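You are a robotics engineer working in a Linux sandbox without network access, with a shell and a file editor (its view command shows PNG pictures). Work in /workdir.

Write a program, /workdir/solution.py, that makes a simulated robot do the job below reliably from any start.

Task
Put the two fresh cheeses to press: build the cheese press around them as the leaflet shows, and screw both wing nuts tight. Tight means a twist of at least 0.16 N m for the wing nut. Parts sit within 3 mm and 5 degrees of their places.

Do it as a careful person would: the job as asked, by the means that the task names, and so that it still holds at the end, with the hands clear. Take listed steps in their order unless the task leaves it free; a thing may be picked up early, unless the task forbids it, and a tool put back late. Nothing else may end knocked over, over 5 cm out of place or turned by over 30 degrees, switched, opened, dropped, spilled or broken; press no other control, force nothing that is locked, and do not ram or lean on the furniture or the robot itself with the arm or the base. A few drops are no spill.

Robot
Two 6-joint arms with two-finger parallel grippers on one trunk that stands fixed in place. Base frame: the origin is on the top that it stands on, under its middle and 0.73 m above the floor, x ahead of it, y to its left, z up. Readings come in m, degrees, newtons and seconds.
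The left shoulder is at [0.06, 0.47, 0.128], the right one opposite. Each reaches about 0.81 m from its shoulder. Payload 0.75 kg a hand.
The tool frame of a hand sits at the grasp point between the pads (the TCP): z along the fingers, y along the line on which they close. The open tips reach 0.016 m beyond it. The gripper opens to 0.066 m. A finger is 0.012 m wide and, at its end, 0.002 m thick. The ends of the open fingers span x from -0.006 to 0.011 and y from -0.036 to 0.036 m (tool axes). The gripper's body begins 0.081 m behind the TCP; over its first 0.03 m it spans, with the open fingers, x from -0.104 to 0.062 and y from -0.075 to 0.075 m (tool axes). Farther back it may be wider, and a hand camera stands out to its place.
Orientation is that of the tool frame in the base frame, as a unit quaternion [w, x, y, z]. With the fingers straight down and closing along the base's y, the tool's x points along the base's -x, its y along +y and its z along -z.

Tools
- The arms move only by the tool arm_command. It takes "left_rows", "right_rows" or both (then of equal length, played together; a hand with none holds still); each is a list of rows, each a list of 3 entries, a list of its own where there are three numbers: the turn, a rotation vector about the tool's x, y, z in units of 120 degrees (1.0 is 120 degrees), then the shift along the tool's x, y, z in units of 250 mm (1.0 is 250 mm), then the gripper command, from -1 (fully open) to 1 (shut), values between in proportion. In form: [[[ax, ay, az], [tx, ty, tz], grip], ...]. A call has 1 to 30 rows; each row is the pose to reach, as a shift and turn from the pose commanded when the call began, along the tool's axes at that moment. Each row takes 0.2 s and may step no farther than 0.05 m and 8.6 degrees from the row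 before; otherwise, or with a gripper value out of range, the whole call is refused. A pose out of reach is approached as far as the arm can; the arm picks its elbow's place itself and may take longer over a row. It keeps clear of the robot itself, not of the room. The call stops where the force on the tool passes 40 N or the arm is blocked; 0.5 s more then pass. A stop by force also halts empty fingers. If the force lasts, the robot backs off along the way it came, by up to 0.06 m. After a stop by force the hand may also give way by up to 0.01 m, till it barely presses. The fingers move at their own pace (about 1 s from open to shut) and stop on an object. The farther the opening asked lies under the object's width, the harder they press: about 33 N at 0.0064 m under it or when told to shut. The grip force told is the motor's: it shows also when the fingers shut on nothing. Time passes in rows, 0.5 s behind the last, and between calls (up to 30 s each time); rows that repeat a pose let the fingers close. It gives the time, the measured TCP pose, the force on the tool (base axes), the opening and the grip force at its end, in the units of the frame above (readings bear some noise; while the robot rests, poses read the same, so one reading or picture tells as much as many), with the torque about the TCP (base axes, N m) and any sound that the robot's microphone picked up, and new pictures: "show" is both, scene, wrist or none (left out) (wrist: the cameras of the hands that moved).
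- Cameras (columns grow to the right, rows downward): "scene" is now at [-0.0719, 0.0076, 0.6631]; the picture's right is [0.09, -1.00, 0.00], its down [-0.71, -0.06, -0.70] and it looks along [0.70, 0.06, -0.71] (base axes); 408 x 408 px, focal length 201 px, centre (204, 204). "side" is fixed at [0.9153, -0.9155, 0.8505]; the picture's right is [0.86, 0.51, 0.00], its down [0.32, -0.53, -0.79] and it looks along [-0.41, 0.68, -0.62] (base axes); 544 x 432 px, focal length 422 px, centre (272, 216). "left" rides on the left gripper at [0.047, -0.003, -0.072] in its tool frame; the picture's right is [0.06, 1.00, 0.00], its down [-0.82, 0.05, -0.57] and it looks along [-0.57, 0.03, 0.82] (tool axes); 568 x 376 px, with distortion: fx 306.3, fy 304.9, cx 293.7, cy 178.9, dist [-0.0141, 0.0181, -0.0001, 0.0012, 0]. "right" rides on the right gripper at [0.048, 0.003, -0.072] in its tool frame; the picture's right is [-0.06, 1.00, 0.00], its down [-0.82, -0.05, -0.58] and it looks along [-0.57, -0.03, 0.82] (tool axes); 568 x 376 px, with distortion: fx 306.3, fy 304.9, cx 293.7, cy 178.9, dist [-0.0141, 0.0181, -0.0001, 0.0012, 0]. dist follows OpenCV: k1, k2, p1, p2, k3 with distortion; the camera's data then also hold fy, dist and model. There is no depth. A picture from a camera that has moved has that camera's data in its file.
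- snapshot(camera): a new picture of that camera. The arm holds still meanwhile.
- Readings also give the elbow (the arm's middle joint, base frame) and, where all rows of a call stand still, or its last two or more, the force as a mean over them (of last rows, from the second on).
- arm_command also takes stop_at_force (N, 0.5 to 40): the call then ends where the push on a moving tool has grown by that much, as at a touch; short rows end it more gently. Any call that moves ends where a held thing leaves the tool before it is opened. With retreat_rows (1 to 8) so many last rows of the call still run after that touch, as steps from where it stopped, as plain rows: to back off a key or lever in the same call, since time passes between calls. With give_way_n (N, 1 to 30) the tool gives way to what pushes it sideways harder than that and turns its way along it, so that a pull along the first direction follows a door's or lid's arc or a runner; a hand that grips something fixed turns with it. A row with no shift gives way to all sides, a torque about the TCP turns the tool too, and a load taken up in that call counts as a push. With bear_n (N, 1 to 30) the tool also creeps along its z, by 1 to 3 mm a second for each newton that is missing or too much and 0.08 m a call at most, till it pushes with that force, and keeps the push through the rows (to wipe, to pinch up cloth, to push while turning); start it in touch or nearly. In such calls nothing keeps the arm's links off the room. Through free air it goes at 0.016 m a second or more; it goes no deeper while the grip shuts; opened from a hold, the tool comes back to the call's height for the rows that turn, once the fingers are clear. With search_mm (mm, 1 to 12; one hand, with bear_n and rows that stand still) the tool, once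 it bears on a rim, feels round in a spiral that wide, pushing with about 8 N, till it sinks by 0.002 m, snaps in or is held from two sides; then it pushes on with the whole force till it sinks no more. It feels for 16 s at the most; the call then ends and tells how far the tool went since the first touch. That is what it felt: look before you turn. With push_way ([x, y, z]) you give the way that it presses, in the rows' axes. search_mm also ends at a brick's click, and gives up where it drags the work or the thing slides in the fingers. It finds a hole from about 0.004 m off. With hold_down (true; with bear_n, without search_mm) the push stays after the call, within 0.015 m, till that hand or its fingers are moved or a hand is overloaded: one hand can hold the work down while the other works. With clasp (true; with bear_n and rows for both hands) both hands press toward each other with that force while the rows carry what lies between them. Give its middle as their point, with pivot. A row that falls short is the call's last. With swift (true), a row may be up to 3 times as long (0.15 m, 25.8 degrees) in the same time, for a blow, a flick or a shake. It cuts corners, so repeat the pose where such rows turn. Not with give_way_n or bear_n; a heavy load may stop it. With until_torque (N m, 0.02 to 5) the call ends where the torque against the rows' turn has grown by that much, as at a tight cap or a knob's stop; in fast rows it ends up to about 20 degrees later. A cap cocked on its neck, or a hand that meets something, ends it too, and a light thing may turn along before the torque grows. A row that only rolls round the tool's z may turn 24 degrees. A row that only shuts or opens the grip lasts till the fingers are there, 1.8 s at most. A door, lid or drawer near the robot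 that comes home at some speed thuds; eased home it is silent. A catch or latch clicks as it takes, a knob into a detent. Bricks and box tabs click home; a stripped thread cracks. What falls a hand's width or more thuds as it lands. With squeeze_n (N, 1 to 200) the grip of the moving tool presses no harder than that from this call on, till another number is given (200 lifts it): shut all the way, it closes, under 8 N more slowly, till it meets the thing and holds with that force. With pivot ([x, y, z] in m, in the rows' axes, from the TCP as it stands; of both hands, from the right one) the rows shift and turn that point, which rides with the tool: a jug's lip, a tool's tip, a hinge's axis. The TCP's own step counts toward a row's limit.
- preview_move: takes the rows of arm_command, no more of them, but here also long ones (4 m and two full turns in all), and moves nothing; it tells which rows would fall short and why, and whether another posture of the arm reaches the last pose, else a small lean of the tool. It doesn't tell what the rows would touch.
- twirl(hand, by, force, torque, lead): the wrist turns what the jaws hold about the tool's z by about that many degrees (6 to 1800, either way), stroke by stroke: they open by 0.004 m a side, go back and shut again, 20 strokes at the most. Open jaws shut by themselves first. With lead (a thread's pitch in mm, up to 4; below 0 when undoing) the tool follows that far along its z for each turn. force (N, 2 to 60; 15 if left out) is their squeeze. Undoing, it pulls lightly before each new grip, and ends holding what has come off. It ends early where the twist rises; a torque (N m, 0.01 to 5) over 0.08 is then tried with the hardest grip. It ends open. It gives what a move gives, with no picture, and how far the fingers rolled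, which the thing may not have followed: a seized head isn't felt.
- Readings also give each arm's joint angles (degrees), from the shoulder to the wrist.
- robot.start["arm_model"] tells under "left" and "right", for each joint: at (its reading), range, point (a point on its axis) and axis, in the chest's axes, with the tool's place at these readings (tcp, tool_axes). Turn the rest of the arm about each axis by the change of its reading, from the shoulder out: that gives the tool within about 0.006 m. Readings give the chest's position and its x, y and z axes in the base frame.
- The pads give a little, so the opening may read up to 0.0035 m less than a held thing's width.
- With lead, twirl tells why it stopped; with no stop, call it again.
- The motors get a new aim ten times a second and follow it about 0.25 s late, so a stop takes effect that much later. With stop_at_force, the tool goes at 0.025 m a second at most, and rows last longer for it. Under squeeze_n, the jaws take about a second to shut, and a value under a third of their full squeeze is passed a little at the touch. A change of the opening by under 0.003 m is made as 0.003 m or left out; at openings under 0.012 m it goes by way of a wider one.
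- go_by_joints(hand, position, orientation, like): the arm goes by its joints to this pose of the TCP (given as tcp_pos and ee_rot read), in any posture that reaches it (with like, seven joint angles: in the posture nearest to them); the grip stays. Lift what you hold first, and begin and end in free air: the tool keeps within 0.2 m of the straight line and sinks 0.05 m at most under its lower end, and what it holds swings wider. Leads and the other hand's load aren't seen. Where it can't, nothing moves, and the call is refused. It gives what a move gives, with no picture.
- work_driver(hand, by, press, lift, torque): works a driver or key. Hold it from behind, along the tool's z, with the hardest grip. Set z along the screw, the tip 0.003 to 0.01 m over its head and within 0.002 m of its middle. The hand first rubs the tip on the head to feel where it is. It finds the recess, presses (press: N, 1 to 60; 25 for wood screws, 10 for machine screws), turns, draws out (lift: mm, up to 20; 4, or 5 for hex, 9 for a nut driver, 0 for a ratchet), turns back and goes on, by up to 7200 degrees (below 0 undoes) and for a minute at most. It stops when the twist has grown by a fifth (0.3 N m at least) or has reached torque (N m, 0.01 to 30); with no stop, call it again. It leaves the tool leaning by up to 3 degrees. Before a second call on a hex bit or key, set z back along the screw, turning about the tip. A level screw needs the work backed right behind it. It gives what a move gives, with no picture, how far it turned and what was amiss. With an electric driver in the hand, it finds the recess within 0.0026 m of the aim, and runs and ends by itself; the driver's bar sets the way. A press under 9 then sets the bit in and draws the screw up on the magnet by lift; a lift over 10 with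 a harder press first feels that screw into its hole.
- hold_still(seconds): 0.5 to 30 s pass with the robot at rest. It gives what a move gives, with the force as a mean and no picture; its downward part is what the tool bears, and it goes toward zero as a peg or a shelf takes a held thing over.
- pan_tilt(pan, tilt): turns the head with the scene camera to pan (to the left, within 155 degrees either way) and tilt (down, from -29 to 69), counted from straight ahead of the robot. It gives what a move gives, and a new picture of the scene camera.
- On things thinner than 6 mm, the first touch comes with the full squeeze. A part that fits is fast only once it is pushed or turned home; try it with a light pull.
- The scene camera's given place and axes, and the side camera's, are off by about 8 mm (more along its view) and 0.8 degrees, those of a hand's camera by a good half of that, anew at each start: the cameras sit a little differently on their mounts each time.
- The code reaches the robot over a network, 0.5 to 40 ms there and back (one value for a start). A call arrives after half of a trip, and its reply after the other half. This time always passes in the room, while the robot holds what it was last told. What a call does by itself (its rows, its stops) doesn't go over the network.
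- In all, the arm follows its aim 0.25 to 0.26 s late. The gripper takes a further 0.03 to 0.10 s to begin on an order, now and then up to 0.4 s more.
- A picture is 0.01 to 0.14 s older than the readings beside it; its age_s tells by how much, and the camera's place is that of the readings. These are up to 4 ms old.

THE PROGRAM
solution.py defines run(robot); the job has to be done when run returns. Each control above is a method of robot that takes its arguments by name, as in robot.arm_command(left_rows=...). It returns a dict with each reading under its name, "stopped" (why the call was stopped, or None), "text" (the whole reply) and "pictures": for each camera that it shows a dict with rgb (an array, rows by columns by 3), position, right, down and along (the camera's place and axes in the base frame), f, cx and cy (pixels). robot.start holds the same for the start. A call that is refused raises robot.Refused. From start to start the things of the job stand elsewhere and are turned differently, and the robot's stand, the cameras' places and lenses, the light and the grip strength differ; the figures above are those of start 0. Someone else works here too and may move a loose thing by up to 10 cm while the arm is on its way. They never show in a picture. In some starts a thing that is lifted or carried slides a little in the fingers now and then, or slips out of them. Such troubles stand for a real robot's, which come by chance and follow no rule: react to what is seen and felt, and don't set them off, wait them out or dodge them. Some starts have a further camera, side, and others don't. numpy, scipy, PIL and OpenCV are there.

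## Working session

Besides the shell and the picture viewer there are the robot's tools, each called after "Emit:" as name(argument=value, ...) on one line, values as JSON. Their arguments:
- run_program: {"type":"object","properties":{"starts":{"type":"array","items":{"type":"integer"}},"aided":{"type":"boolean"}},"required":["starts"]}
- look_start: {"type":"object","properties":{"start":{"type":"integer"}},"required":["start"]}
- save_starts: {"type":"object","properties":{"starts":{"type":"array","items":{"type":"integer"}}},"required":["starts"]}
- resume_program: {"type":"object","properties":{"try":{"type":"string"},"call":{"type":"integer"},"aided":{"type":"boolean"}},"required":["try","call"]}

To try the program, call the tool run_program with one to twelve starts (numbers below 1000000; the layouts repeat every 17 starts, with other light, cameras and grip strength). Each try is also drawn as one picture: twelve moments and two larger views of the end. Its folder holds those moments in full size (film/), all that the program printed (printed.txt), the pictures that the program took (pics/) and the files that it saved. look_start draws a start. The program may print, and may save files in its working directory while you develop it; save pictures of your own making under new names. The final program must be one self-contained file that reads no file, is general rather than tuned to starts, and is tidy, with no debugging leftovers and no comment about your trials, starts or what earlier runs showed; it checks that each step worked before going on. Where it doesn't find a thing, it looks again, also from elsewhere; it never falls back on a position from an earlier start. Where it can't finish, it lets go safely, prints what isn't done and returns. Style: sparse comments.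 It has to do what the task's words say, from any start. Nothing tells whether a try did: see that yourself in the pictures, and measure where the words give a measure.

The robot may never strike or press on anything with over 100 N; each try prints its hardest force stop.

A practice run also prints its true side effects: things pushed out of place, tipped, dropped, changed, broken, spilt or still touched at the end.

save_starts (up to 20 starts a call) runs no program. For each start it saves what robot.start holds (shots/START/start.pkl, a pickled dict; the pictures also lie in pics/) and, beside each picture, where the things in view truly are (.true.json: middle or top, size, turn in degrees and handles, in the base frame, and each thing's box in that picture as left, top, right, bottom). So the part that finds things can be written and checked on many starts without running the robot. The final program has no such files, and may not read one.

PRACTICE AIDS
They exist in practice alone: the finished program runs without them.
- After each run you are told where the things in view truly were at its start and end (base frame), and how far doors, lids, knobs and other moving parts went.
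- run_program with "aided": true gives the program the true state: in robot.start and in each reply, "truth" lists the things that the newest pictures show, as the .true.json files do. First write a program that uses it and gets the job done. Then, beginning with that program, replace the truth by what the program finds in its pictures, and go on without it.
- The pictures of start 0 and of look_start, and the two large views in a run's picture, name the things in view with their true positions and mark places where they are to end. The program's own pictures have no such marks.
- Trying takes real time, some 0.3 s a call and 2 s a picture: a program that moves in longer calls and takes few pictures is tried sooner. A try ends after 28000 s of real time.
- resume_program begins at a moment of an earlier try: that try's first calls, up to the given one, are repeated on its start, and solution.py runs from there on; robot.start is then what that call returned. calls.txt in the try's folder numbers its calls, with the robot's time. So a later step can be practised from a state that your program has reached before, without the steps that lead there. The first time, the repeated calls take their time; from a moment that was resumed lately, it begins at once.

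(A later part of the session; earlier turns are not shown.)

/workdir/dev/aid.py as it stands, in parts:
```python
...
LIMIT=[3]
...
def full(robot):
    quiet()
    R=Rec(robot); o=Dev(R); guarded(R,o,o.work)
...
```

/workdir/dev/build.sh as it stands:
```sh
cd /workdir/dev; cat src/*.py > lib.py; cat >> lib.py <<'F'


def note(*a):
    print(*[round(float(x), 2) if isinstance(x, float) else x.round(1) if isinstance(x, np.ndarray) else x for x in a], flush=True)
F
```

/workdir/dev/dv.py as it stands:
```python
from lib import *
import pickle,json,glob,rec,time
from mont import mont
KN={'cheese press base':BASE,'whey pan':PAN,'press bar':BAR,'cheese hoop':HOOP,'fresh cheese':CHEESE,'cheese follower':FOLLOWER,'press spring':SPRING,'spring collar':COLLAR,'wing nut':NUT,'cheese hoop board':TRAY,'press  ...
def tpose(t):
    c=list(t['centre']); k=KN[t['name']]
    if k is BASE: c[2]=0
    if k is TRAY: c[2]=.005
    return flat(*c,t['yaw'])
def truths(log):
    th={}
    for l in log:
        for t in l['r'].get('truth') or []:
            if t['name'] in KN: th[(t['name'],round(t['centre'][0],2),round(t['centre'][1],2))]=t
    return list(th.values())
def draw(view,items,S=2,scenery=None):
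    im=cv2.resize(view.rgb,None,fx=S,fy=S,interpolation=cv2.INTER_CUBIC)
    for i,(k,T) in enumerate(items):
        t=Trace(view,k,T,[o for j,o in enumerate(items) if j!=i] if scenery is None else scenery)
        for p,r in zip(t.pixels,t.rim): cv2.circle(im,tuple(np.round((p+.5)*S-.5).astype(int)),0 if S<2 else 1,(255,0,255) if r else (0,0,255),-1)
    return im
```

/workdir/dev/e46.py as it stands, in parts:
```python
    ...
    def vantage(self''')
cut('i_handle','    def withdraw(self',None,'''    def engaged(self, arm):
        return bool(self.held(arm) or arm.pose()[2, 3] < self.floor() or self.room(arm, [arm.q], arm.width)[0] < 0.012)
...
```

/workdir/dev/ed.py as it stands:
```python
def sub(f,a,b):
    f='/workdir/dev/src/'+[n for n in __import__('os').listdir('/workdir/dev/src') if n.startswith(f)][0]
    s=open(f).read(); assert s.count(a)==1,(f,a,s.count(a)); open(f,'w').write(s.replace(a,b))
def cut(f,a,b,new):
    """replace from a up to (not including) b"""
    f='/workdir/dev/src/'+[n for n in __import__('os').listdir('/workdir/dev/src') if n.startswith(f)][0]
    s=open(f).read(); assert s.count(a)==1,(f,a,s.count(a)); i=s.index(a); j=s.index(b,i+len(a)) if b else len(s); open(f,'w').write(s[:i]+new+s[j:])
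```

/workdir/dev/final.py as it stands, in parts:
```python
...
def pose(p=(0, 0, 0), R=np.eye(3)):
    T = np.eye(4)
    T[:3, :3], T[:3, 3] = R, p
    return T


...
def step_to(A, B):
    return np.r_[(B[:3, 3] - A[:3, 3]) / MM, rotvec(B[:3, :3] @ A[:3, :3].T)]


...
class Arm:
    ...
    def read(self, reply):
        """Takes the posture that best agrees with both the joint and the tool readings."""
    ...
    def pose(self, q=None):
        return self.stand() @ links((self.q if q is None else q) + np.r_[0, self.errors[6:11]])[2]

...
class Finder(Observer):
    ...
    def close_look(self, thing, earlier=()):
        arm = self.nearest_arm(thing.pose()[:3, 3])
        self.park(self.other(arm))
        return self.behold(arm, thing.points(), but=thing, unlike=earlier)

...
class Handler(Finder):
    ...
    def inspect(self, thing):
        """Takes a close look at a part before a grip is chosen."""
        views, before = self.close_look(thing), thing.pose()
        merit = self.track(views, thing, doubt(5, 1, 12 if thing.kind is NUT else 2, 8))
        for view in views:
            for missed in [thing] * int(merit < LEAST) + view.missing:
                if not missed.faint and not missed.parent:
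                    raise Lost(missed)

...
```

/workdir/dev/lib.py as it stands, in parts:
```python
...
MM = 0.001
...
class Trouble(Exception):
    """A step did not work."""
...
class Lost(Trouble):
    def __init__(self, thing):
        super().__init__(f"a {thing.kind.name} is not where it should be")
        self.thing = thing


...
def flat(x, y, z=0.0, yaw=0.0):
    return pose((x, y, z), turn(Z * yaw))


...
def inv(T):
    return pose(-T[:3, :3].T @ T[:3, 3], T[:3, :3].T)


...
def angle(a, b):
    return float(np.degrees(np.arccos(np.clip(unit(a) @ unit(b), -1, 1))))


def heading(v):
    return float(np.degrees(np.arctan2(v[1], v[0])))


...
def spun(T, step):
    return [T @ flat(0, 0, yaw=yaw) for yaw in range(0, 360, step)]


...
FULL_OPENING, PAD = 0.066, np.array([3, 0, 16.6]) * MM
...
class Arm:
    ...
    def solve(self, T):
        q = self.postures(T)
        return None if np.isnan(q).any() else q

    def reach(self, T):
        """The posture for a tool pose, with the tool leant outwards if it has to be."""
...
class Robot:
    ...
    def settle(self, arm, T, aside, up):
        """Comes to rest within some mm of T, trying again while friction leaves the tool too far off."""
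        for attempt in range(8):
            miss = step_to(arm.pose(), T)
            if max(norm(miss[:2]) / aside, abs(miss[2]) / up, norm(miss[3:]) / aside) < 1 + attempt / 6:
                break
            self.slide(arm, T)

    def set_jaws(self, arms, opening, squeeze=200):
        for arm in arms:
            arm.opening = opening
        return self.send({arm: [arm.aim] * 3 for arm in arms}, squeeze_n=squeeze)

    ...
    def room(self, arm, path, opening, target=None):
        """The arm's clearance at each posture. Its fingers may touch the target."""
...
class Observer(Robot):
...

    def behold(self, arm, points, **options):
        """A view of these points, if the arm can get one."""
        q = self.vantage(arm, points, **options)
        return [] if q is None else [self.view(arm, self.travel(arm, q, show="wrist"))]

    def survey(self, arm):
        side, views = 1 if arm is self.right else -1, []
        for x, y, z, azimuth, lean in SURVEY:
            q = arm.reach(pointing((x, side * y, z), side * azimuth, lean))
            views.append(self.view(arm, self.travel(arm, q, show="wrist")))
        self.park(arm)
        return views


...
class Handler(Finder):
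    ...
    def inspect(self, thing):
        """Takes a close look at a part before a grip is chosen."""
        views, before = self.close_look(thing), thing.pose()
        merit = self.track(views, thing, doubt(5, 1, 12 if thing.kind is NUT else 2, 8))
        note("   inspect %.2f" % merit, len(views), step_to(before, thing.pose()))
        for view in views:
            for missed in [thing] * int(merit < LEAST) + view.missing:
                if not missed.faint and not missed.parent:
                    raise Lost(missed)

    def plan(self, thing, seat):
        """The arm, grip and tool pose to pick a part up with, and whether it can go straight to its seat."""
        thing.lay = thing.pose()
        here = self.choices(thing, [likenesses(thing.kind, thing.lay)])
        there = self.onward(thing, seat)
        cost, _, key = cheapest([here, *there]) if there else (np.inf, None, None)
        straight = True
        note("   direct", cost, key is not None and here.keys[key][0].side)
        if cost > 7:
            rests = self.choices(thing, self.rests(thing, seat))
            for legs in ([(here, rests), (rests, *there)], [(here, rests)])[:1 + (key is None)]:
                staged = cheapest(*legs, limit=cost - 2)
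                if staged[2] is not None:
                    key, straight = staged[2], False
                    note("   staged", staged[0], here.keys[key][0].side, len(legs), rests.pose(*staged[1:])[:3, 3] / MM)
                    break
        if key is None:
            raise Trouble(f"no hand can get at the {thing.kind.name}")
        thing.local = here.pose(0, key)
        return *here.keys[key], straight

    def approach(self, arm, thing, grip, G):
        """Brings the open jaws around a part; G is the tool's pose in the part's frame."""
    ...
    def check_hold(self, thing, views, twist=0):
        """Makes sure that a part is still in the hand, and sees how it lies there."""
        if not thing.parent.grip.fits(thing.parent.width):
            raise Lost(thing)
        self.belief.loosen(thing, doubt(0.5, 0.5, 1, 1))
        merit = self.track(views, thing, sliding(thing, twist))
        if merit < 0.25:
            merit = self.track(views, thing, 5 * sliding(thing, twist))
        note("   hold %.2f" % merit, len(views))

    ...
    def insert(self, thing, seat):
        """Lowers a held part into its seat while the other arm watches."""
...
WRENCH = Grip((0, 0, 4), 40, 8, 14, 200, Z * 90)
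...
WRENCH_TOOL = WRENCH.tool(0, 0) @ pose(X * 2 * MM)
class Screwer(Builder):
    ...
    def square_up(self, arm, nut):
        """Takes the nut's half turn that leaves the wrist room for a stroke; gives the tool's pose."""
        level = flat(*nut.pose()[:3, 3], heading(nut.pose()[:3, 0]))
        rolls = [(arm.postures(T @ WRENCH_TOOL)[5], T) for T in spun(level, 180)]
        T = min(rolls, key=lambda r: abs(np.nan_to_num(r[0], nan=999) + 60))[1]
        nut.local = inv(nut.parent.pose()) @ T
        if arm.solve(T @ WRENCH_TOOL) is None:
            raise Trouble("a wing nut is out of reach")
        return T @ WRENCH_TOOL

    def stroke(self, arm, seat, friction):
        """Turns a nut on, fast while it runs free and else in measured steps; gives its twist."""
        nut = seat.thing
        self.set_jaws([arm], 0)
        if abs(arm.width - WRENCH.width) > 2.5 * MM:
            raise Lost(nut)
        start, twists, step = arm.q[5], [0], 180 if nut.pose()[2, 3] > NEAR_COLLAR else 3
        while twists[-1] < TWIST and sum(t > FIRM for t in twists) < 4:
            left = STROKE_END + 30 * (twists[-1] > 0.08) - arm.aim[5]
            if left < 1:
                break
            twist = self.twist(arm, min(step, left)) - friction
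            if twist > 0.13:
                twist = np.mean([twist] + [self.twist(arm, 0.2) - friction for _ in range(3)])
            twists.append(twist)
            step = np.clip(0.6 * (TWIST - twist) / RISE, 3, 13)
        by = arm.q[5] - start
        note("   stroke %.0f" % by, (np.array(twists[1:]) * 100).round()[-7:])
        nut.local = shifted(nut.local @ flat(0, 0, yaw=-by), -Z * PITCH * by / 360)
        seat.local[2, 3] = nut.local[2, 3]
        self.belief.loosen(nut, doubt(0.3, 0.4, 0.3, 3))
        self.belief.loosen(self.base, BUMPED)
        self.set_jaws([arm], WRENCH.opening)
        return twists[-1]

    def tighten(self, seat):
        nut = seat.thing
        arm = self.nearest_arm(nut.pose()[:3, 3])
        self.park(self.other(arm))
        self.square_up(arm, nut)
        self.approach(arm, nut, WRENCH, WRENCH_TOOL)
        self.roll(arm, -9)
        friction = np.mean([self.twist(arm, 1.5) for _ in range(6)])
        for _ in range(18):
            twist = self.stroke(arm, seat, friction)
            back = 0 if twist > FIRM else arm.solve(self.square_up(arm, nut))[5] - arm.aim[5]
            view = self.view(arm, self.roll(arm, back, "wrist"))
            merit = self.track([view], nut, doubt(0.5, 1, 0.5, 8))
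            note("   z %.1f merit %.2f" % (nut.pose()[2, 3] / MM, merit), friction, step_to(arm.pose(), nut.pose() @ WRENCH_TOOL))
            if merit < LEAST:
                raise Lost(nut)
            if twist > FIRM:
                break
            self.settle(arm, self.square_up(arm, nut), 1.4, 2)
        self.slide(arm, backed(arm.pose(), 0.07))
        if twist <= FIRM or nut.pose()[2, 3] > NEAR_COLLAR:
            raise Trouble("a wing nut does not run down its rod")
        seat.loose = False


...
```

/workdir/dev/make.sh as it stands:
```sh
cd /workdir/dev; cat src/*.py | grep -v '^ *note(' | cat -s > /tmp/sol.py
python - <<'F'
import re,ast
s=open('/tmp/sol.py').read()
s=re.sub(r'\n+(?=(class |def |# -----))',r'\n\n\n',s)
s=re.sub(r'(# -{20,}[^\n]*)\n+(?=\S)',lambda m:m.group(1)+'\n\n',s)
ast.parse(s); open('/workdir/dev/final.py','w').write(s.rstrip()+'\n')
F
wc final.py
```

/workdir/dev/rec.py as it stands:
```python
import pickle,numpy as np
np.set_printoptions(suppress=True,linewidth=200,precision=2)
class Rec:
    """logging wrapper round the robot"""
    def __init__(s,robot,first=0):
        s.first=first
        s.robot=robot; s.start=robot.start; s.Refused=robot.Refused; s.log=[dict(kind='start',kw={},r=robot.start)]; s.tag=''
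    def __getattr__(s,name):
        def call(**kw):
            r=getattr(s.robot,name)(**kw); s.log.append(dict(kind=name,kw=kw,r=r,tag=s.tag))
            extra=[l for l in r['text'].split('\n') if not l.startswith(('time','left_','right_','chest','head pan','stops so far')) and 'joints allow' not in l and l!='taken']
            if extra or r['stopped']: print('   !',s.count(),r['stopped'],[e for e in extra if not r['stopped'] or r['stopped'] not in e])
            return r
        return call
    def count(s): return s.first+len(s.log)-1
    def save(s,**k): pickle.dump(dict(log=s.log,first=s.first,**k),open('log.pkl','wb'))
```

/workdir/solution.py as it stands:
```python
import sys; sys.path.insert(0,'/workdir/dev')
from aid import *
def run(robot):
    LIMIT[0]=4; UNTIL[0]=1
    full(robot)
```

View /workdir/dev/m.png

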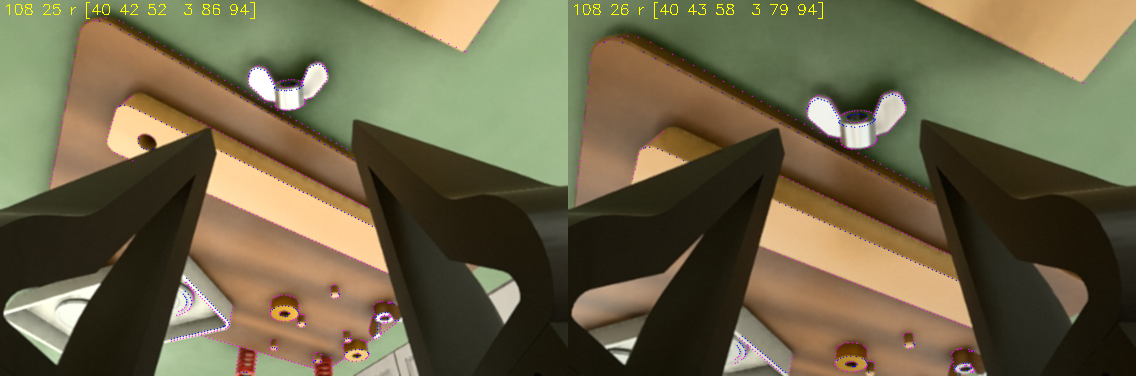

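```bash
cd /workdir/dev; bash make.sh; python -m pyflakes final.py 2>&1 | head; cat > unused.py <<'F'
import ast,sys
src=open('/workdir/dev/final.py').read(); T=ast.parse(src)
for f in ast.walk(T):
    if isinstance(f,ast.FunctionDef):
        st={n.id for n in ast.walk(f) if isinstance(n,ast.Name) and isinstance(n.ctx,ast.Store)}|{a.arg for a in f.args.args}
        ld={n.id for n in ast.walk(f) if isinstance(n,ast.Name) and isinstance(n.ctx,ast.Load)}
        u=st-ld-{'_','self'}
        if u: print(f.name,f.lineno,u)
import re
names=[n.name for n in ast.walk(T) if isinstance(n,(ast.FunctionDef,ast.ClassDef))]+[t.id for n in T.body if isinstance(n,ast.Assign) for x in n.targets for t in ast.walk(x) if isinstance(t,ast.Name)]
names+=[n.attr for n in ast.walk(T) if isinstance(n,ast.Attribute) and isinstance(n.ctx,ast.Store)]
for n in sorted(set(names)):
    if len(re.findall(r'\b'+n+r'\b',src))<2: print('unused',n)
print('long lines',sum(len(l)>120 for l in src.split('\n')),'max',max(map(len,src.split('\n'))))
F
python unused.py; cat src/e_*.py
```

```text
  2170  13250 106003 final.py
python3.13: No module named pyflakes
inspect 1570 {'before'}
long lines 3 max 124
# ---------------------------------------------------------------- pictures

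# The table's colour under white light; the ranges of hue, saturation and brightness (the table's is 1).
TABLE_GREEN = np.float32([0.858, 1, 0.831])
SKINS = {"dark wood": ((12, 35), (0.2, 0.85), (0.2, 0.9)), "wood": ((24, 68), (0.14, 0.75), (0.82, 9)),
         "cream": ((25, 80), (-1, 0.33), (1.02, 9)), "steel": ((-999, 999), (-1, 0.115), (0.6, 9)),
         "blue": ((185, 230), (0.22, 2), (0.2, 9)), "red": ((-15, 13), (0.5, 2), (0.05, 9)),
         "brass": ((31, 66), (0.2, 2), (0.35, 9)), "table": ((80, 135), (0.1, 0.35), (0.5, 1.3))}
PALE = ("wood", "cream", "steel", "brass")
SUBLEVELS = np.float32(64)  # gradients are stored as whole numbers of this many to a grey level


def within(values, limits, soft):
    return np.clip(np.minimum(values - limits[0], limits[1] - values) / soft + 0.5, 0, 1)


def sample(image, pixels):
    found = cv2.remap(image, pixels.astype(np.float32).reshape(len(pixels), -1, 2), None,
                      cv2.INTER_LINEAR)
    return found.reshape(pixels.shape[:-1] + image.shape[2:])


def packed(shares):
    return np.rint(255 * shares).astype(np.uint8)


class Sight:
    """What the camera of an arm can see from a posture."""

    def __init__(self, arm, q, other):
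        self.arm, self.q, self.lens = arm, q, arm.lens
        self.hands = arm.jaws(q) + other.jaws(other.q) + [(PALM, other.pose())]
        self.limb = other.limb(other.q)
        self.taken_from = self.camera()

    def camera(self):
        return self.arm.camera(self.q)

    def pixels(self, points):
        return self.lens.project(apply(inv(self.camera()), points))

    def sees(self, points, scenery=()):
        camera = self.camera()
        local = apply(inv(camera), points)
        pixels = self.lens.project(local)
        seen = (local[:, 2] > 0.02) & (pixels > 3).all(1) & (pixels < self.lens.size - 4).all(1)
        limb = apply(inv(self.taken_from), self.limb[:, :3])
        ahead = unit(local) @ limb.T
        seen &= ~((ahead > 0) & (ahead < np.linalg.norm(local, axis=1, keepdims=True))
                  & ((limb ** 2).sum(1) - ahead ** 2 < self.limb[:, 3] ** 2)).any(1)
        drift = camera @ inv(self.taken_from)
        things = [(kind, drift @ T) for kind, T in self.hands] + list(scenery)
        rays = unit(points[seen] - camera[:3, 3])
        for kind, T in things:
            centre = T[:3, 3] - camera[:3, 3]
            if (centre @ centre - (rays @ centre) ** 2).min(initial=np.inf) < kind.radius ** 2:
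                eye, moved = apply(inv(T), camera[:3, 3]), apply(inv(T), points)
                for solid in kind.solids:
                    seen[seen] = ~solid.hides(eye, moved[seen])
        return seen


class View(Sight):
    """A picture from a hand's camera."""

    def __init__(self, picture, arm, other):
        super().__init__(arm, arm.q, other)
        self.rgb, self.spread_edges, self.skins, self.missing = picture["rgb"], {}, {}, []
        image = self.image()
        self.gy, self.gx = np.rint(np.gradient(SUBLEVELS * image, axis=(0, 1))).astype(np.int16)
        colours = image[::4, ::4].reshape(-1, 3)
        red, green, blue = colours.T
        table = (green > np.max([red, blue, 0.56 * (red + blue)], axis=0)) & (green > 70)
        if table.mean() > 0.04:
            arm.table_colour = np.median(colours[table], axis=0)
        self.white = arm.table_colour / TABLE_GREEN

    def image(self):
        return cv2.GaussianBlur(self.rgb.astype(np.float32), (0, 0), 0.7)

    def skin_map(self, skin, blur):
        """How much each pixel looks like a material, up to 255."""
        if (skin, blur) not in self.skins:
            if blur:
                found = cv2.GaussianBlur(self.skin_map(skin, 0), (0, 0), blur * 0.7)
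            else:
                hues, saturations, brightnesses = SKINS[skin]
                image = self.image()
                colours, burnt = image / self.white, image > 249
                colours = np.where(burnt, colours.max(2, keepdims=True), colours)
                hue, saturation, _ = cv2.split(cv2.cvtColor(colours, cv2.COLOR_RGB2HSV))
                middle = sum(hues) / 2
                found = packed(within(wrap(hue - middle) + middle, hues, 2 + 1 / (saturation + 0.001))
                               * np.maximum(within(saturation, saturations, 0.05),
                                            within(saturation + 0.06 * burnt[..., 0], saturations, 0.05))
                               * within(colours[..., 1], brightnesses, 0.15))
            self.skins[skin, blur] = found
        return self.skins[skin, blur]

    def shades(self, skin, points):
        pixels = np.rint(self.pixels(points)).astype(int).clip(0, self.lens.size - 1)
        return self.skin_map(skin, 0)[pixels[:, 1], pixels[:, 0]] / 255

    def edge_map(self, blur):
        """How near each pixel is to an edge, up to 255, for eight directions of the edge's normal."""
        if blur not in self.spread_edges:
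            if blur:
                disc = cv2.getStructuringElement(cv2.MORPH_ELLIPSE, (2 * blur - 1,) * 2)
                maps = [cv2.GaussianBlur(cv2.dilate(m, disc), (0, 0), blur)
                        for m in self.edge_map(0)]
            else:
                gx, gy = self.gx / SUBLEVELS, self.gy / SUBLEVELS
                xx, xy, yy = [np.einsum("ijk,ijk->ij", a, b) for a, b in ((gx, gx), (gx, gy), (gy, gy))]
                turns = np.arange(8, dtype=np.float32) * np.float32(np.pi / 8)
                across = np.sqrt(np.abs([xx * c * c + 2 * xy * c * s + yy * s * s
                                         for c, s in zip(np.cos(turns), np.sin(turns))]))
                maps = np.maximum(across - np.roll(across, 4, axis=0) - 2, 0)
                maps = packed(maps / (maps + 6))
            self.spread_edges[blur] = np.array(maps)
        return self.spread_edges[blur]

    def nearest_edges(self, pixels, normals, reach):
        """Offset and strength of the likeliest edge along each normal."""
        steps = np.arange(-reach - 1, reach + 1.1, 0.5)
        line = pixels[:, None] + steps[:, None] * normals[:, None]
        gx, gy = sample(self.gx, line) / SUBLEVELS, sample(self.gy, line) / SUBLEVELS
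        nx, ny = normals.T[:, :, None, None]
        across = np.linalg.norm(gx * nx + gy * ny, axis=2)
        clean = np.maximum(across - np.linalg.norm(gx * ny - gy * nx, axis=2), 0)[:, 2:-2]
        peak = (across[:, 2:-2] >= across[:, 3:-1]) & (across[:, 2:-2] >= across[:, 1:-3])
        merit = peak * np.sqrt(clean) * np.exp(-(steps[2:-2] / reach) ** 2)
        i, best = np.arange(len(pixels)), merit.argmax(1)
        a, b, c = across[i, best], across[i, best + 2], across[i, best + 4]
        offset = steps[best + 2] + np.clip((a - c) / np.minimum(2 * (a - 2 * b + c), -1e-3), -0.5, 0.5)
        return offset, clean[i, best] * peak[i, best]


class Trace:
    """The edges of a part that a view should show, and how they move when the part does."""

    def __init__(self, view, kind, T, scenery):
        camera = view.camera()
        eye = apply(inv(T), camera[:3, 3])
        spacing = max(3 * norm(eye) / view.lens.focal[0], kind.radius / 45)
        outlines = [solid.outline(eye, spacing) for solid in kind.solids]
        points, along, side, rim = [np.concatenate(column) for column in zip(*outlines)]
        tinted = np.concatenate([o[3] & (solid.skin == kind.skin) for o, solid in zip(outlines, kind.solids)])
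        seen = view.sees(apply(T, points), [(kind, T)] + scenery)
        self.view, self.share = view, (seen & rim).sum() / max(rim.sum(), 1)
        self.points, self.along, self.side, self.rim = points[seen], along[seen], side[seen], rim[seen]
        self.weight, self.tinted, self.skin = np.where(self.rim, 1, 0.4), tinted[seen], kind.skin
        local = apply(inv(camera) @ T, self.points)
        self.pixels = view.lens.project(local)
        x, y, z = local.T
        flow = np.array([[1 / z, 0 * z, -x / z ** 2], [0 * z, 1 / z, -y / z ** 2]]).transpose(2, 0, 1)
        flow = view.lens.focal[:, None] * flow @ camera[:3, :3].T
        tangent, outward = [np.einsum("nij,nj->ni", flow, v @ T[:3, :3].T)
                            for v in (self.along, self.side)]
        normals = unit(tangent[:, ::-1] * [1, -1])
        self.normals = normals * np.where((normals * outward).sum(1, keepdims=True) < 0, -1, 1)
        blind = kind is SQUEEZED_CHEESE and angle(eye, Z) < 25  # its bare top doesn't show its tilt
        levers = self.points * Z if blind else self.points
        turning = np.radians(np.cross((levers @ T[:3, :3].T)[:, None], flow))
        if not kind.spin:
            turning -= (turning @ T[:3, 2])[..., None] * T[:3, 2]
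        self.flow = np.concatenate([flow * MM, turning], axis=2)
        self.some = slice(None, None, len(self.points) // 120 + 1)

    def blur(self, doubt):
        """The doubt of the edges' places, in pixels."""
        return np.sqrt(np.einsum("nij,jk,nik->n", self.flow, doubt, self.flow).mean())

    def moved(self, steps, out=0):
        """Rows and columns of some of the points after each step, `out` pixels outside the edges."""
        pixels = (self.pixels + out * self.normals)[self.some, :, None] + self.flow[self.some] @ steps.T
        return tuple(np.rint(pixels[:, k]).astype(int).clip(0, self.view.lens.size[k] - 1) for k in (1, 0))

    def merits(self, steps, blur):
        """How well the edges lie on edges of the picture after each of these steps."""
        way = np.rint(np.arctan2(*self.normals[self.some].T[::-1]) * 8 / np.pi).astype(int) % 8
        weight = self.weight[self.some]
        return weight @ self.view.edge_map(blur)[(way[:, None], *self.moved(steps))] / (255 * weight.sum())

    def contrasts(self, steps, blur):
        """How much more the picture has the part's colour inside its outline than outside."""
        skin, weight = self.view.skin_map(self.skin, blur), self.tinted[self.some] / 255
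        inside, outside = [weight @ skin[self.moved(steps, side * (1 + blur))] for side in (-1, 1)]
        return (inside - outside) / (255 * weight.sum() + 1)


def traces_of(views, kind, T, scenery):
    return [t for t in (Trace(view, kind, T, scenery) for view in views) if len(t.points) >= 15]


def hunt(views, kind, T, doubt, scenery):
    """Searches the range of a doubtful pose for the place where the model's edges fit best."""
    draws = np.random.default_rng(0)
    root, best = np.linalg.cholesky(doubt + np.eye(6) * 1e-6), np.zeros((1, 6))
    for scale in (1.3, 0.7, 0.4, 0.22, 0.12):
        traces = traces_of(views, kind, nudged(T, root @ best[0]), scenery)
        spread = scale * max([t.blur(doubt) for t in traces], default=0)
        if spread < 0.8:
            break
        tries = np.vstack([best, np.repeat(best, 900 // len(best), 0) + scale * draws.normal(size=(900, 6))])
        steps, blur = (tries - best[0]) @ root.T, 1 if spread < 5 else 2 if spread < 12 else 4
        merit = np.mean([t.merits(steps, blur) + 0.3 * t.contrasts(steps, blur) for t in traces], axis=0)
        best = tries[np.argsort(0.005 * (tries ** 2).sum(1) - merit)[:12]]
    return nudged(T, root @ best[0])


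class Fit:
    """The pose near T, within its doubt, at which a model best fits the edges in some views."""

    def __init__(self, views, kind, T, doubt, scenery):
        self.kind, self.merit, self.contrast, self.share = kind, 0.0, 0.0, 0.0
        self.pose = hunt(views, kind, T, doubt, scenery)
        # The seventh unknown is how far bright or dark outlines seem to swell, in pixels.
        prior = block_diag(np.linalg.inv(doubt + np.eye(6) * 1e-6), 1 / 0.2 ** 2)
        for reach in (4, 3, 2, 2):
            traces = traces_of(views, kind, self.pose, scenery)
            if not traces:
                return
            offset, strength = np.hstack([t.view.nearest_edges(t.pixels, t.normals, reach)
                                          for t in traces])
            J = np.vstack([np.c_[np.einsum("ni,nij->nj", t.normals, t.flow), t.rim] for t in traces])
            expected = np.concatenate([t.weight for t in traces])
            found = expected * np.clip((strength - 2.5) / 8, 0, 1)
            step, pull = np.zeros(7), prior @ np.r_[step_to(self.pose, T), 0]
            for width in (1, 0.7, 0.5, 0.35, 0.35):
                weight = found / (1 + ((offset - J @ step) / (width * reach)) ** 2) ** 2 / 0.5 ** 2
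                H, b = J.T @ (J * weight[:, None]), J.T @ (weight * offset)
                step = np.linalg.solve(H + prior, b + pull)
            anchor, self.pose = self.pose, nudged(self.pose, step[:6])
        self.merit = found @ np.exp(-(offset - J @ step) ** 2) / expected.sum()
        self.contrast = np.mean([t.contrasts(step[None, :6], 1) for t in traces])
        self.share = max(t.share for t in traces)
        cov = np.linalg.inv(H + np.diag([1e-4] * 6 + [prior[6, 6]]))
        self.anchor, self.step, self.cov = anchor, (cov @ b)[:6], cov[:6, :6]

    def score(self):
        return self.merit + 0.3 * self.contrast
```

```bash
cd /workdir/dev; python - <<'F'
from ed import *
sub('i_handle','''        views, before = self.close_look(thing), thing.pose()
''','''        views = self.close_look(thing)
''')
sub('i_handle',', len(views), step_to(before, thing.pose()))',', len(views))')
F
bash build.sh; bash make.sh; python unused.py; cp final.py ../solution.py; awk 'length>120' final.py
```

```text
  2170  13248 105981 final.py
long lines 3 max 124
            above = (tools[..., 2, :3] @ hands).min(-1) + tools[..., 2, 3] - apply(poses[0], thing.kind.corners)[:, 2].min()
        astray = Fit(views, thing.kind, shifted(T, Z * seat.entry / 2), doubt(2, seat.entry / MM / 2 + 1, 4, 2), scenery)
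        grounds = [poses[0][:3, 3] * [1, 1, 0] + Z * apply(poses[0], thing.kind.corners)[:, 2].min() for poses in places]
```

Emit:
run_program(starts=[145,136])

```text
start 145: the program ran to its end; ended at 1262 s after 443 calls; force stops 0; side effects: none; picture: runs/047_start145/film.png
truly, at the start (base frame, m): cheese press base middle [0.467, 0.076, 0.08], turned 79.0 degrees; whey pan middle [0.434, -0.349, 0.019], turned -90.0 degrees; press bar middle [0.53, -0.174, 0.019], turned -177.0 degrees; cheese hoop middle [0.54, 0.493, 0.03], turned -67.0 degrees; fresh cheese middle [0.499, 0.276, 0.025], turned -114.0 degrees; cheese follower middle [0.418, 0.346, 0.028], turned 31.0 degrees; press spring middle [0.64, -0.38, 0.015], turned -15.0 degrees; spring collar middle [0.655, -0.289, 0.015], turned 93.0 degrees; cheese hoop middle [0.654, 0.431, 0.034], turned 52.0 degrees; fresh cheese middle [0.669, 0.328, 0.025], turned 79.0 degrees; cheese follower middle [0.423, 0.453, 0.028], turned 136.0 degrees; press spring middle [0.596, -0.306, 0.025], turned -166.0 degrees; spring collar middle [0.517, -0.371, 0.015], turned -91.0 degrees; wing nut middle [0.613, -0.221, 0.018], turned 8.0 degrees; wing nut middle [0.459, -0.123, 0.008], turned -120.0 degrees; leaflet middle [0.243, -0.079, 0.133], turned 93.0 degrees
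truly, at the end (base frame, m): cheese press base middle [0.428, 0.008, 0.08], turned 90.0 degrees; whey pan middle [0.428, 0.009, 0.027], turned -90.0 degrees; press bar middle [0.428, 0.008, 0.101], turned -90.0 degrees; cheese hoop middle [0.429, 0.049, 0.046], turned -146.0 degrees; fresh cheese middle [0.427, -0.031, 0.041], turned -100.0 degrees; cheese follower middle [0.427, -0.031, 0.074], turned 161.0 degrees; press spring middle [0.428, -0.092, 0.125], turned -28.0 degrees; spring collar middle [0.434, 0.047, 0.115], turned -107.0 degrees; cheese hoop middle [0.428, -0.031, 0.046], turned -40.0 degrees; fresh cheese middle [0.427, 0.049, 0.041], turned 17.0 degrees; cheese follower middle [0.428, 0.049, 0.074], turned 4.0 degrees; press spring middle [0.427, 0.109, 0.125], turned -58.0 degrees; spring collar middle [0.517, -0.371, 0.015], turned -91.0 degrees; wing nut middle [0.611, -0.222, 0.018], turned 8.0 degrees; wing nut middle [0.269, -0.442, 0.008], turned -39.0 degrees; cheese hoop board middle [0.524, 0.354, 0.005], turned 90.0 degrees
Stopped: no hand can get at the collar. Not done: place a collar, place a collar, place a wing nut, place a wing nut

start 136: the program ran to its end; ended at 1553 s after 680 calls; force stops 0; side effects: none; picture: runs/047_start136/film.png
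truly, at the start (base frame, m): cheese press base middle [0.473, 0.076, 0.08], turned 9.0 degrees; whey pan middle [0.465, -0.286, 0.019], turned 179.0 degrees; press bar middle [0.438, -0.101, 0.016], turned 163.0 degrees; cheese hoop middle [0.674, 0.23, 0.03], turned 153.0 degrees; fresh cheese middle [0.555, 0.247, 0.025], turned -55.0 degrees; cheese follower middle [0.453, 0.292, 0.028], turned 30.0 degrees; press spring middle [0.599, -0.348, 0.025], turned -118.0 degrees; spring collar middle [0.506, -0.368, 0.012], turned 7.0 degrees; cheese hoop middle [0.69, 0.403, 0.03], turned 1.0 degrees; fresh cheese middle [0.495, 0.443, 0.025], turned -135.0 degrees; cheese follower middle [0.385, 0.393, 0.028], turned -63.0 degrees; press spring middle [0.646, -0.379, 0.015], turned -113.0 degrees; spring collar middle [0.588, -0.284, 0.015], turned 89.0 degrees; wing nut middle [0.634, -0.264, 0.018], turned -90.0 degrees; wing nut middle [0.506, -0.205, 0.018], turned -13.0 degrees; leaflet middle [0.18, 0.088, 0.133], turned 91.0 degrees
truly, at the end (base frame, m): cheese press base middle [0.379, 0.089, 0.08], turned 82.0 degrees; whey pan middle [0.38, 0.089, 0.027], turned -97.0 degrees; press bar middle [0.379, 0.089, 0.101], turned 83.0 degrees; cheese hoop middle [0.375, 0.05, 0.046], turned 20.0 degrees; fresh cheese middle [0.376, 0.05, 0.041], turned -84.0 degrees; cheese follower middle [0.375, 0.049, 0.074], turned -37.0 degrees; press spring middle [0.393, 0.188, 0.125], turned -154.0 degrees; spring collar middle [0.366, -0.013, 0.145], turned 141.0 degrees; cheese hoop middle [0.385, 0.128, 0.046], turned 26.0 degrees; fresh cheese middle [0.384, 0.127, 0.041], turned 91.0 degrees; cheese follower middle [0.386, 0.127, 0.074], turned -42.0 degrees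; press spring middle [0.367, -0.011, 0.125], turned -55.0 degrees; spring collar middle [0.393, 0.19, 0.145], turned 38.0 degrees; wing nut middle [0.366, -0.012, 0.169], turned 65.0 degrees; wing nut middle [0.392, 0.19, 0.162], turned -165.0 degrees; cheese hoop board middle [0.516, 0.342, 0.005], turned 88.0 degrees
Stopped: a wing nut is out of reach. Not done: tighten a wing nut
```

```bash
cd /workdir/runs/047_start145; tail -75 calls.txt | cut -c1-150 | head -60; ls pics | tail -30
```

```text
369 983.5 s arm_command
370 985.4 s arm_command
371 988.8 s arm_command
372 991.9 s arm_command
373 994.4 s arm_command
374 996.7 s arm_command
375 998.4 s arm_command
376 1000.3 s arm_command
377 1002.2 s arm_command
378 1006.7 s arm_command
379 1008.2 s arm_command
380 1009.3 s arm_command
381 1010.0 s go_by_joints
382 1014.6 s arm_command
383 1015.4 s go_by_joints
384 1016.9 s arm_command
385 1020.8 s arm_command
386 1026.5 s arm_command
387 1033.2 s arm_command
388 1034.0 s go_by_joints
389 1037.6 s arm_command
390 1041.1 s arm_command
391 1041.8 s go_by_joints
392 1043.3 s arm_command
393 1047.3 s arm_command
394 1051.3 s arm_command
395 1058.5 s arm_command
396 1062.0 s arm_command
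397 1064.8 s arm_command
398 1067.9 s arm_command
399 1072.4 s arm_command
400 1074.6 s arm_command
401 1083.7 s arm_command
402 1088.0 s arm_command
403 1098.8 s arm_command
404 1118.2 s go_by_joints
405 1122.2 s arm_command
406 1123.0 s go_by_joints
407 1124.5 s arm_command
408 1136.5 s go_by_joints
409 1138.0 s arm_command
410 1138.8 s go_by_joints
411 1140.3 s arm_command
412 1150.8 s go_by_joints
413 1152.3 s arm_command
414 1153.1 s go_by_joints
415 1154.6 s arm_command
416 1165.5 s go_by_joints
417 1167.0 s arm_command
418 1167.8 s go_by_joints
419 1169.3 s arm_command
420 1180.5 s go_by_joints
421 1182.0 s arm_command
422 1182.8 s go_by_joints
423 1184.3 s arm_command
424 1196.2 s go_by_joints
425 1197.7 s arm_command
426 1198.4 s go_by_joints
427 1199.9 s arm_command
428 1211.4 s go_by_joints
416_left.json
416_left.png
419_left.json
419_left.png
420_left.json
420_left.png
424_left.json
424_left.png
432_left.json
432_left.png
433_left.json
433_left.png
435_left.json
435_left.png
441_left.json
441_left.png
442_left.json
442_left.png
444_left.json
444_left.png
445_left.json
445_left.png
447_right.json
447_right.png
448_right.json
448_right.png
451_left.json
451_left.png
452_left.json
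452_left.png
```

View /workdir/runs/047_start145/film.png

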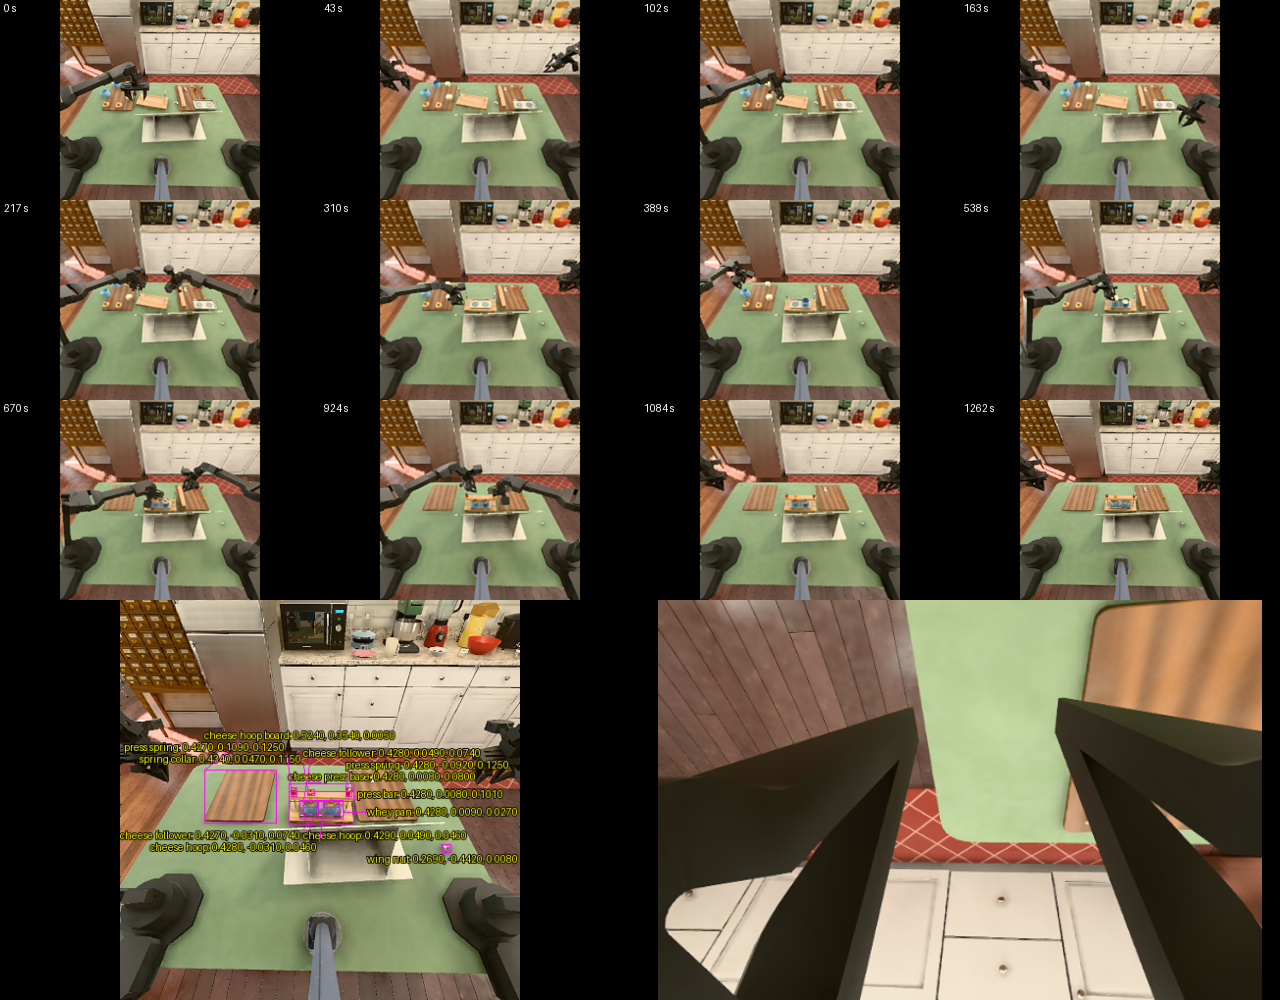

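```bash
cd /workdir/dev; python - <<'F'
import cv2,glob,numpy as np
fs=sorted(glob.glob('../runs/047_start145/pics/*.png'))[-20:]
ims=[cv2.resize(cv2.imread(f),None,fx=.62,fy=.62,interpolation=cv2.INTER_AREA) for f in fs]
for im,f in zip(ims,fs): cv2.putText(im,f.split('/')[-1],(3,14),0,.5,(0,255,255))
cv2.imwrite('m.png',np.vstack([np.hstack(ims[i:i+4]) for i in range(0,20,4)]))
F
```

```text
(no output)
```

View /workdir/dev/m.png

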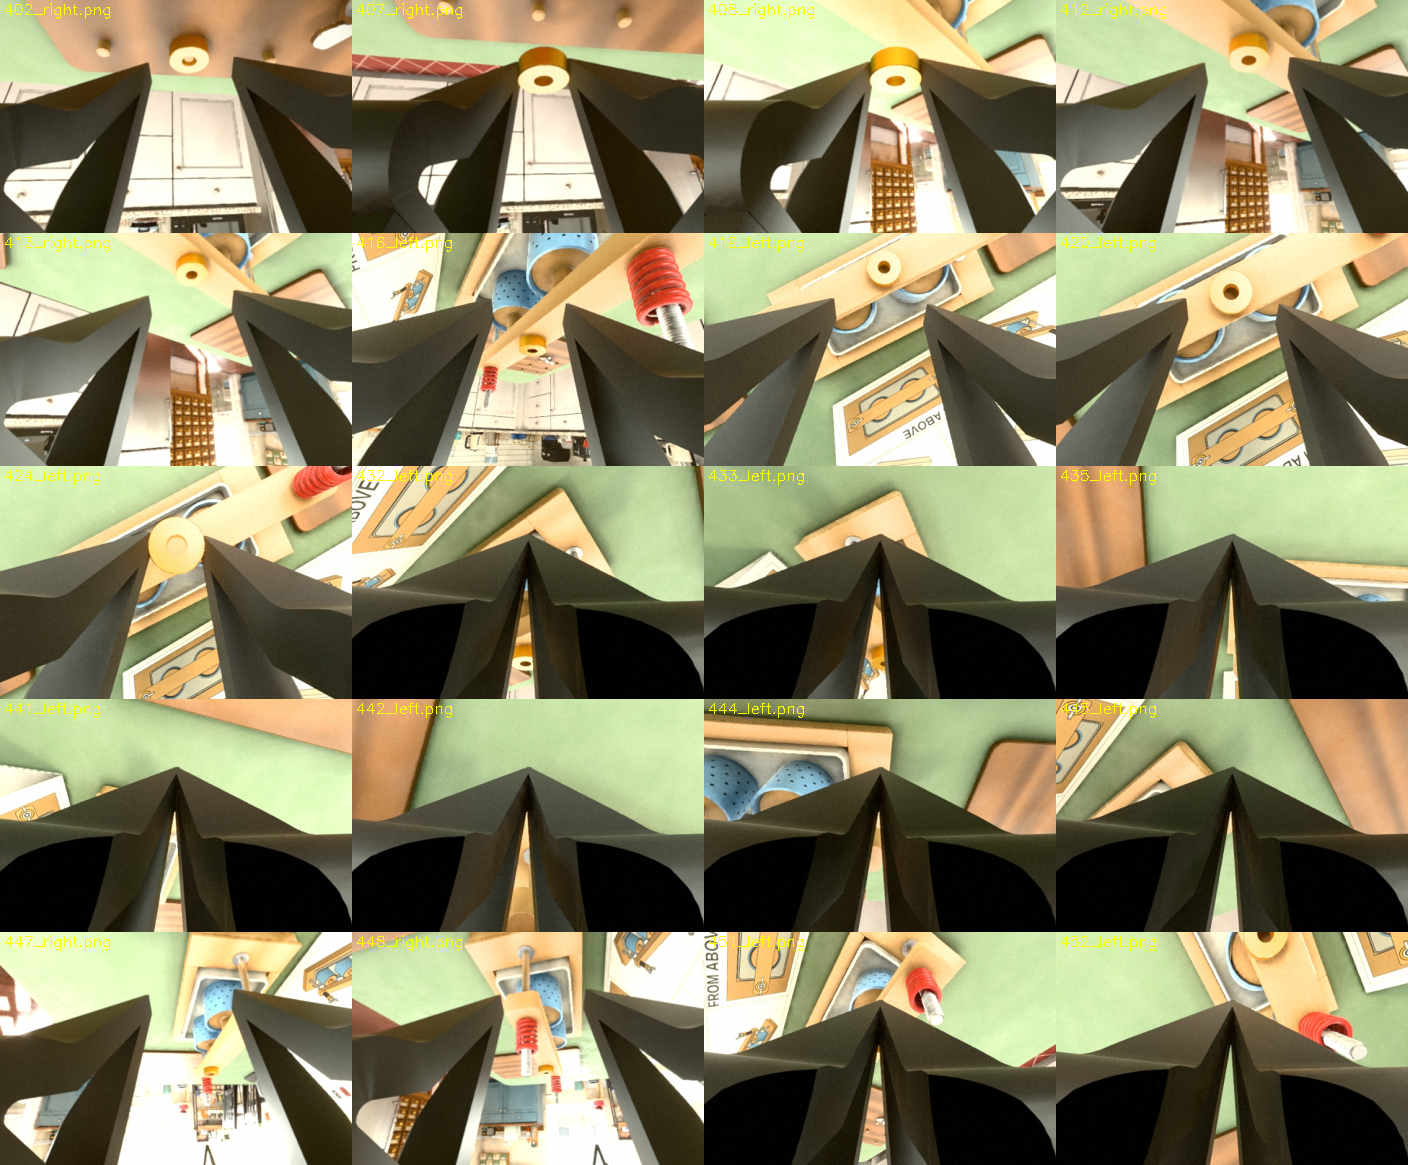

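```bash
cd /workdir/dev; python - <<'F'
from ed import *
sub('a_','''    def __init__(self, thing):
        super().__init__(f"a {thing.kind.name} is not where it should be")
''','''    """A part has to be looked for anew."""

    def __init__(self, thing, how="is not where it should be"):
        super().__init__(f"a {thing.kind.name} {how}")
''')
sub('i_handle','''            raise Trouble(f"no hand can get at the {thing.kind.name}")''','''            raise Lost(thing, "lies where no hand can get at it")''')
sub('h_look','''    def behold(self, arm, points, **options):
        """A view of these points, if the arm can get one."""
''','''    def open_up(self, arm):
        """Opens the empty hand if there is room for that, so that its camera sees more."""
        if arm.opening < FULL_OPENING and self.room(arm, [arm.q], FULL_OPENING)[0] > 5 * MM:
            self.set_jaws([arm], FULL_OPENING)

    def behold(self, arm, points, **options):
        """A view of these points, if the empty hand can get one."""
        self.open_up(arm)
''')
sub('h_look','''        side, views = 1 if arm is self.right else -1, []
''','''        self.open_up(arm)
        side, views = 1 if arm is self.right else -1, []
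''')
cut('k_','''        level = flat(*nut.pose()''','''    def stroke(''','''        ways = []
        for T in spun(flat(*nut.pose()[:3, 3], heading(nut.pose()[:3, 0])), 180):
            with suppress(Trouble):
                q = arm.reach(T @ WRENCH_TOOL)
                if angle(arm.pose(q)[:3, 2], -Z) < 7:
                    ways.append((abs(q[5] + 60), T, q))
        if not ways:
            raise Trouble("a wing nut is out of reach")
        _, T, q = min(ways, key=first)
        nut.local = inv(nut.parent.pose()) @ T
        return q

''')
sub('k_',"""for a stroke; gives the tool's pose.""","""for a stroke; gives the posture for it.""")
sub('k_','''        self.square_up(arm, nut)
        self.approach(arm, nut, WRENCH, WRENCH_TOOL)
''','''        tool = arm.pose(self.square_up(arm, nut))
        self.approach(arm, nut, WRENCH, inv(nut.pose()) @ tool)
''')
sub('k_','arm.solve(self.square_up(arm, nut))[5]','self.square_up(arm, nut)[5]')
sub('k_','self.settle(arm, self.square_up(arm, nut), 1.4, 2)','self.settle(arm, arm.pose(self.square_up(arm, nut)), 1.4, 2)')
F
bash build.sh; cat > ../solution.py <<'F'
import sys; sys.path.insert(0,'/workdir/dev')
from aid import *
def run(robot):
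    LIMIT[0]=10
    full(robot)
F
```

```text
(no output)
```

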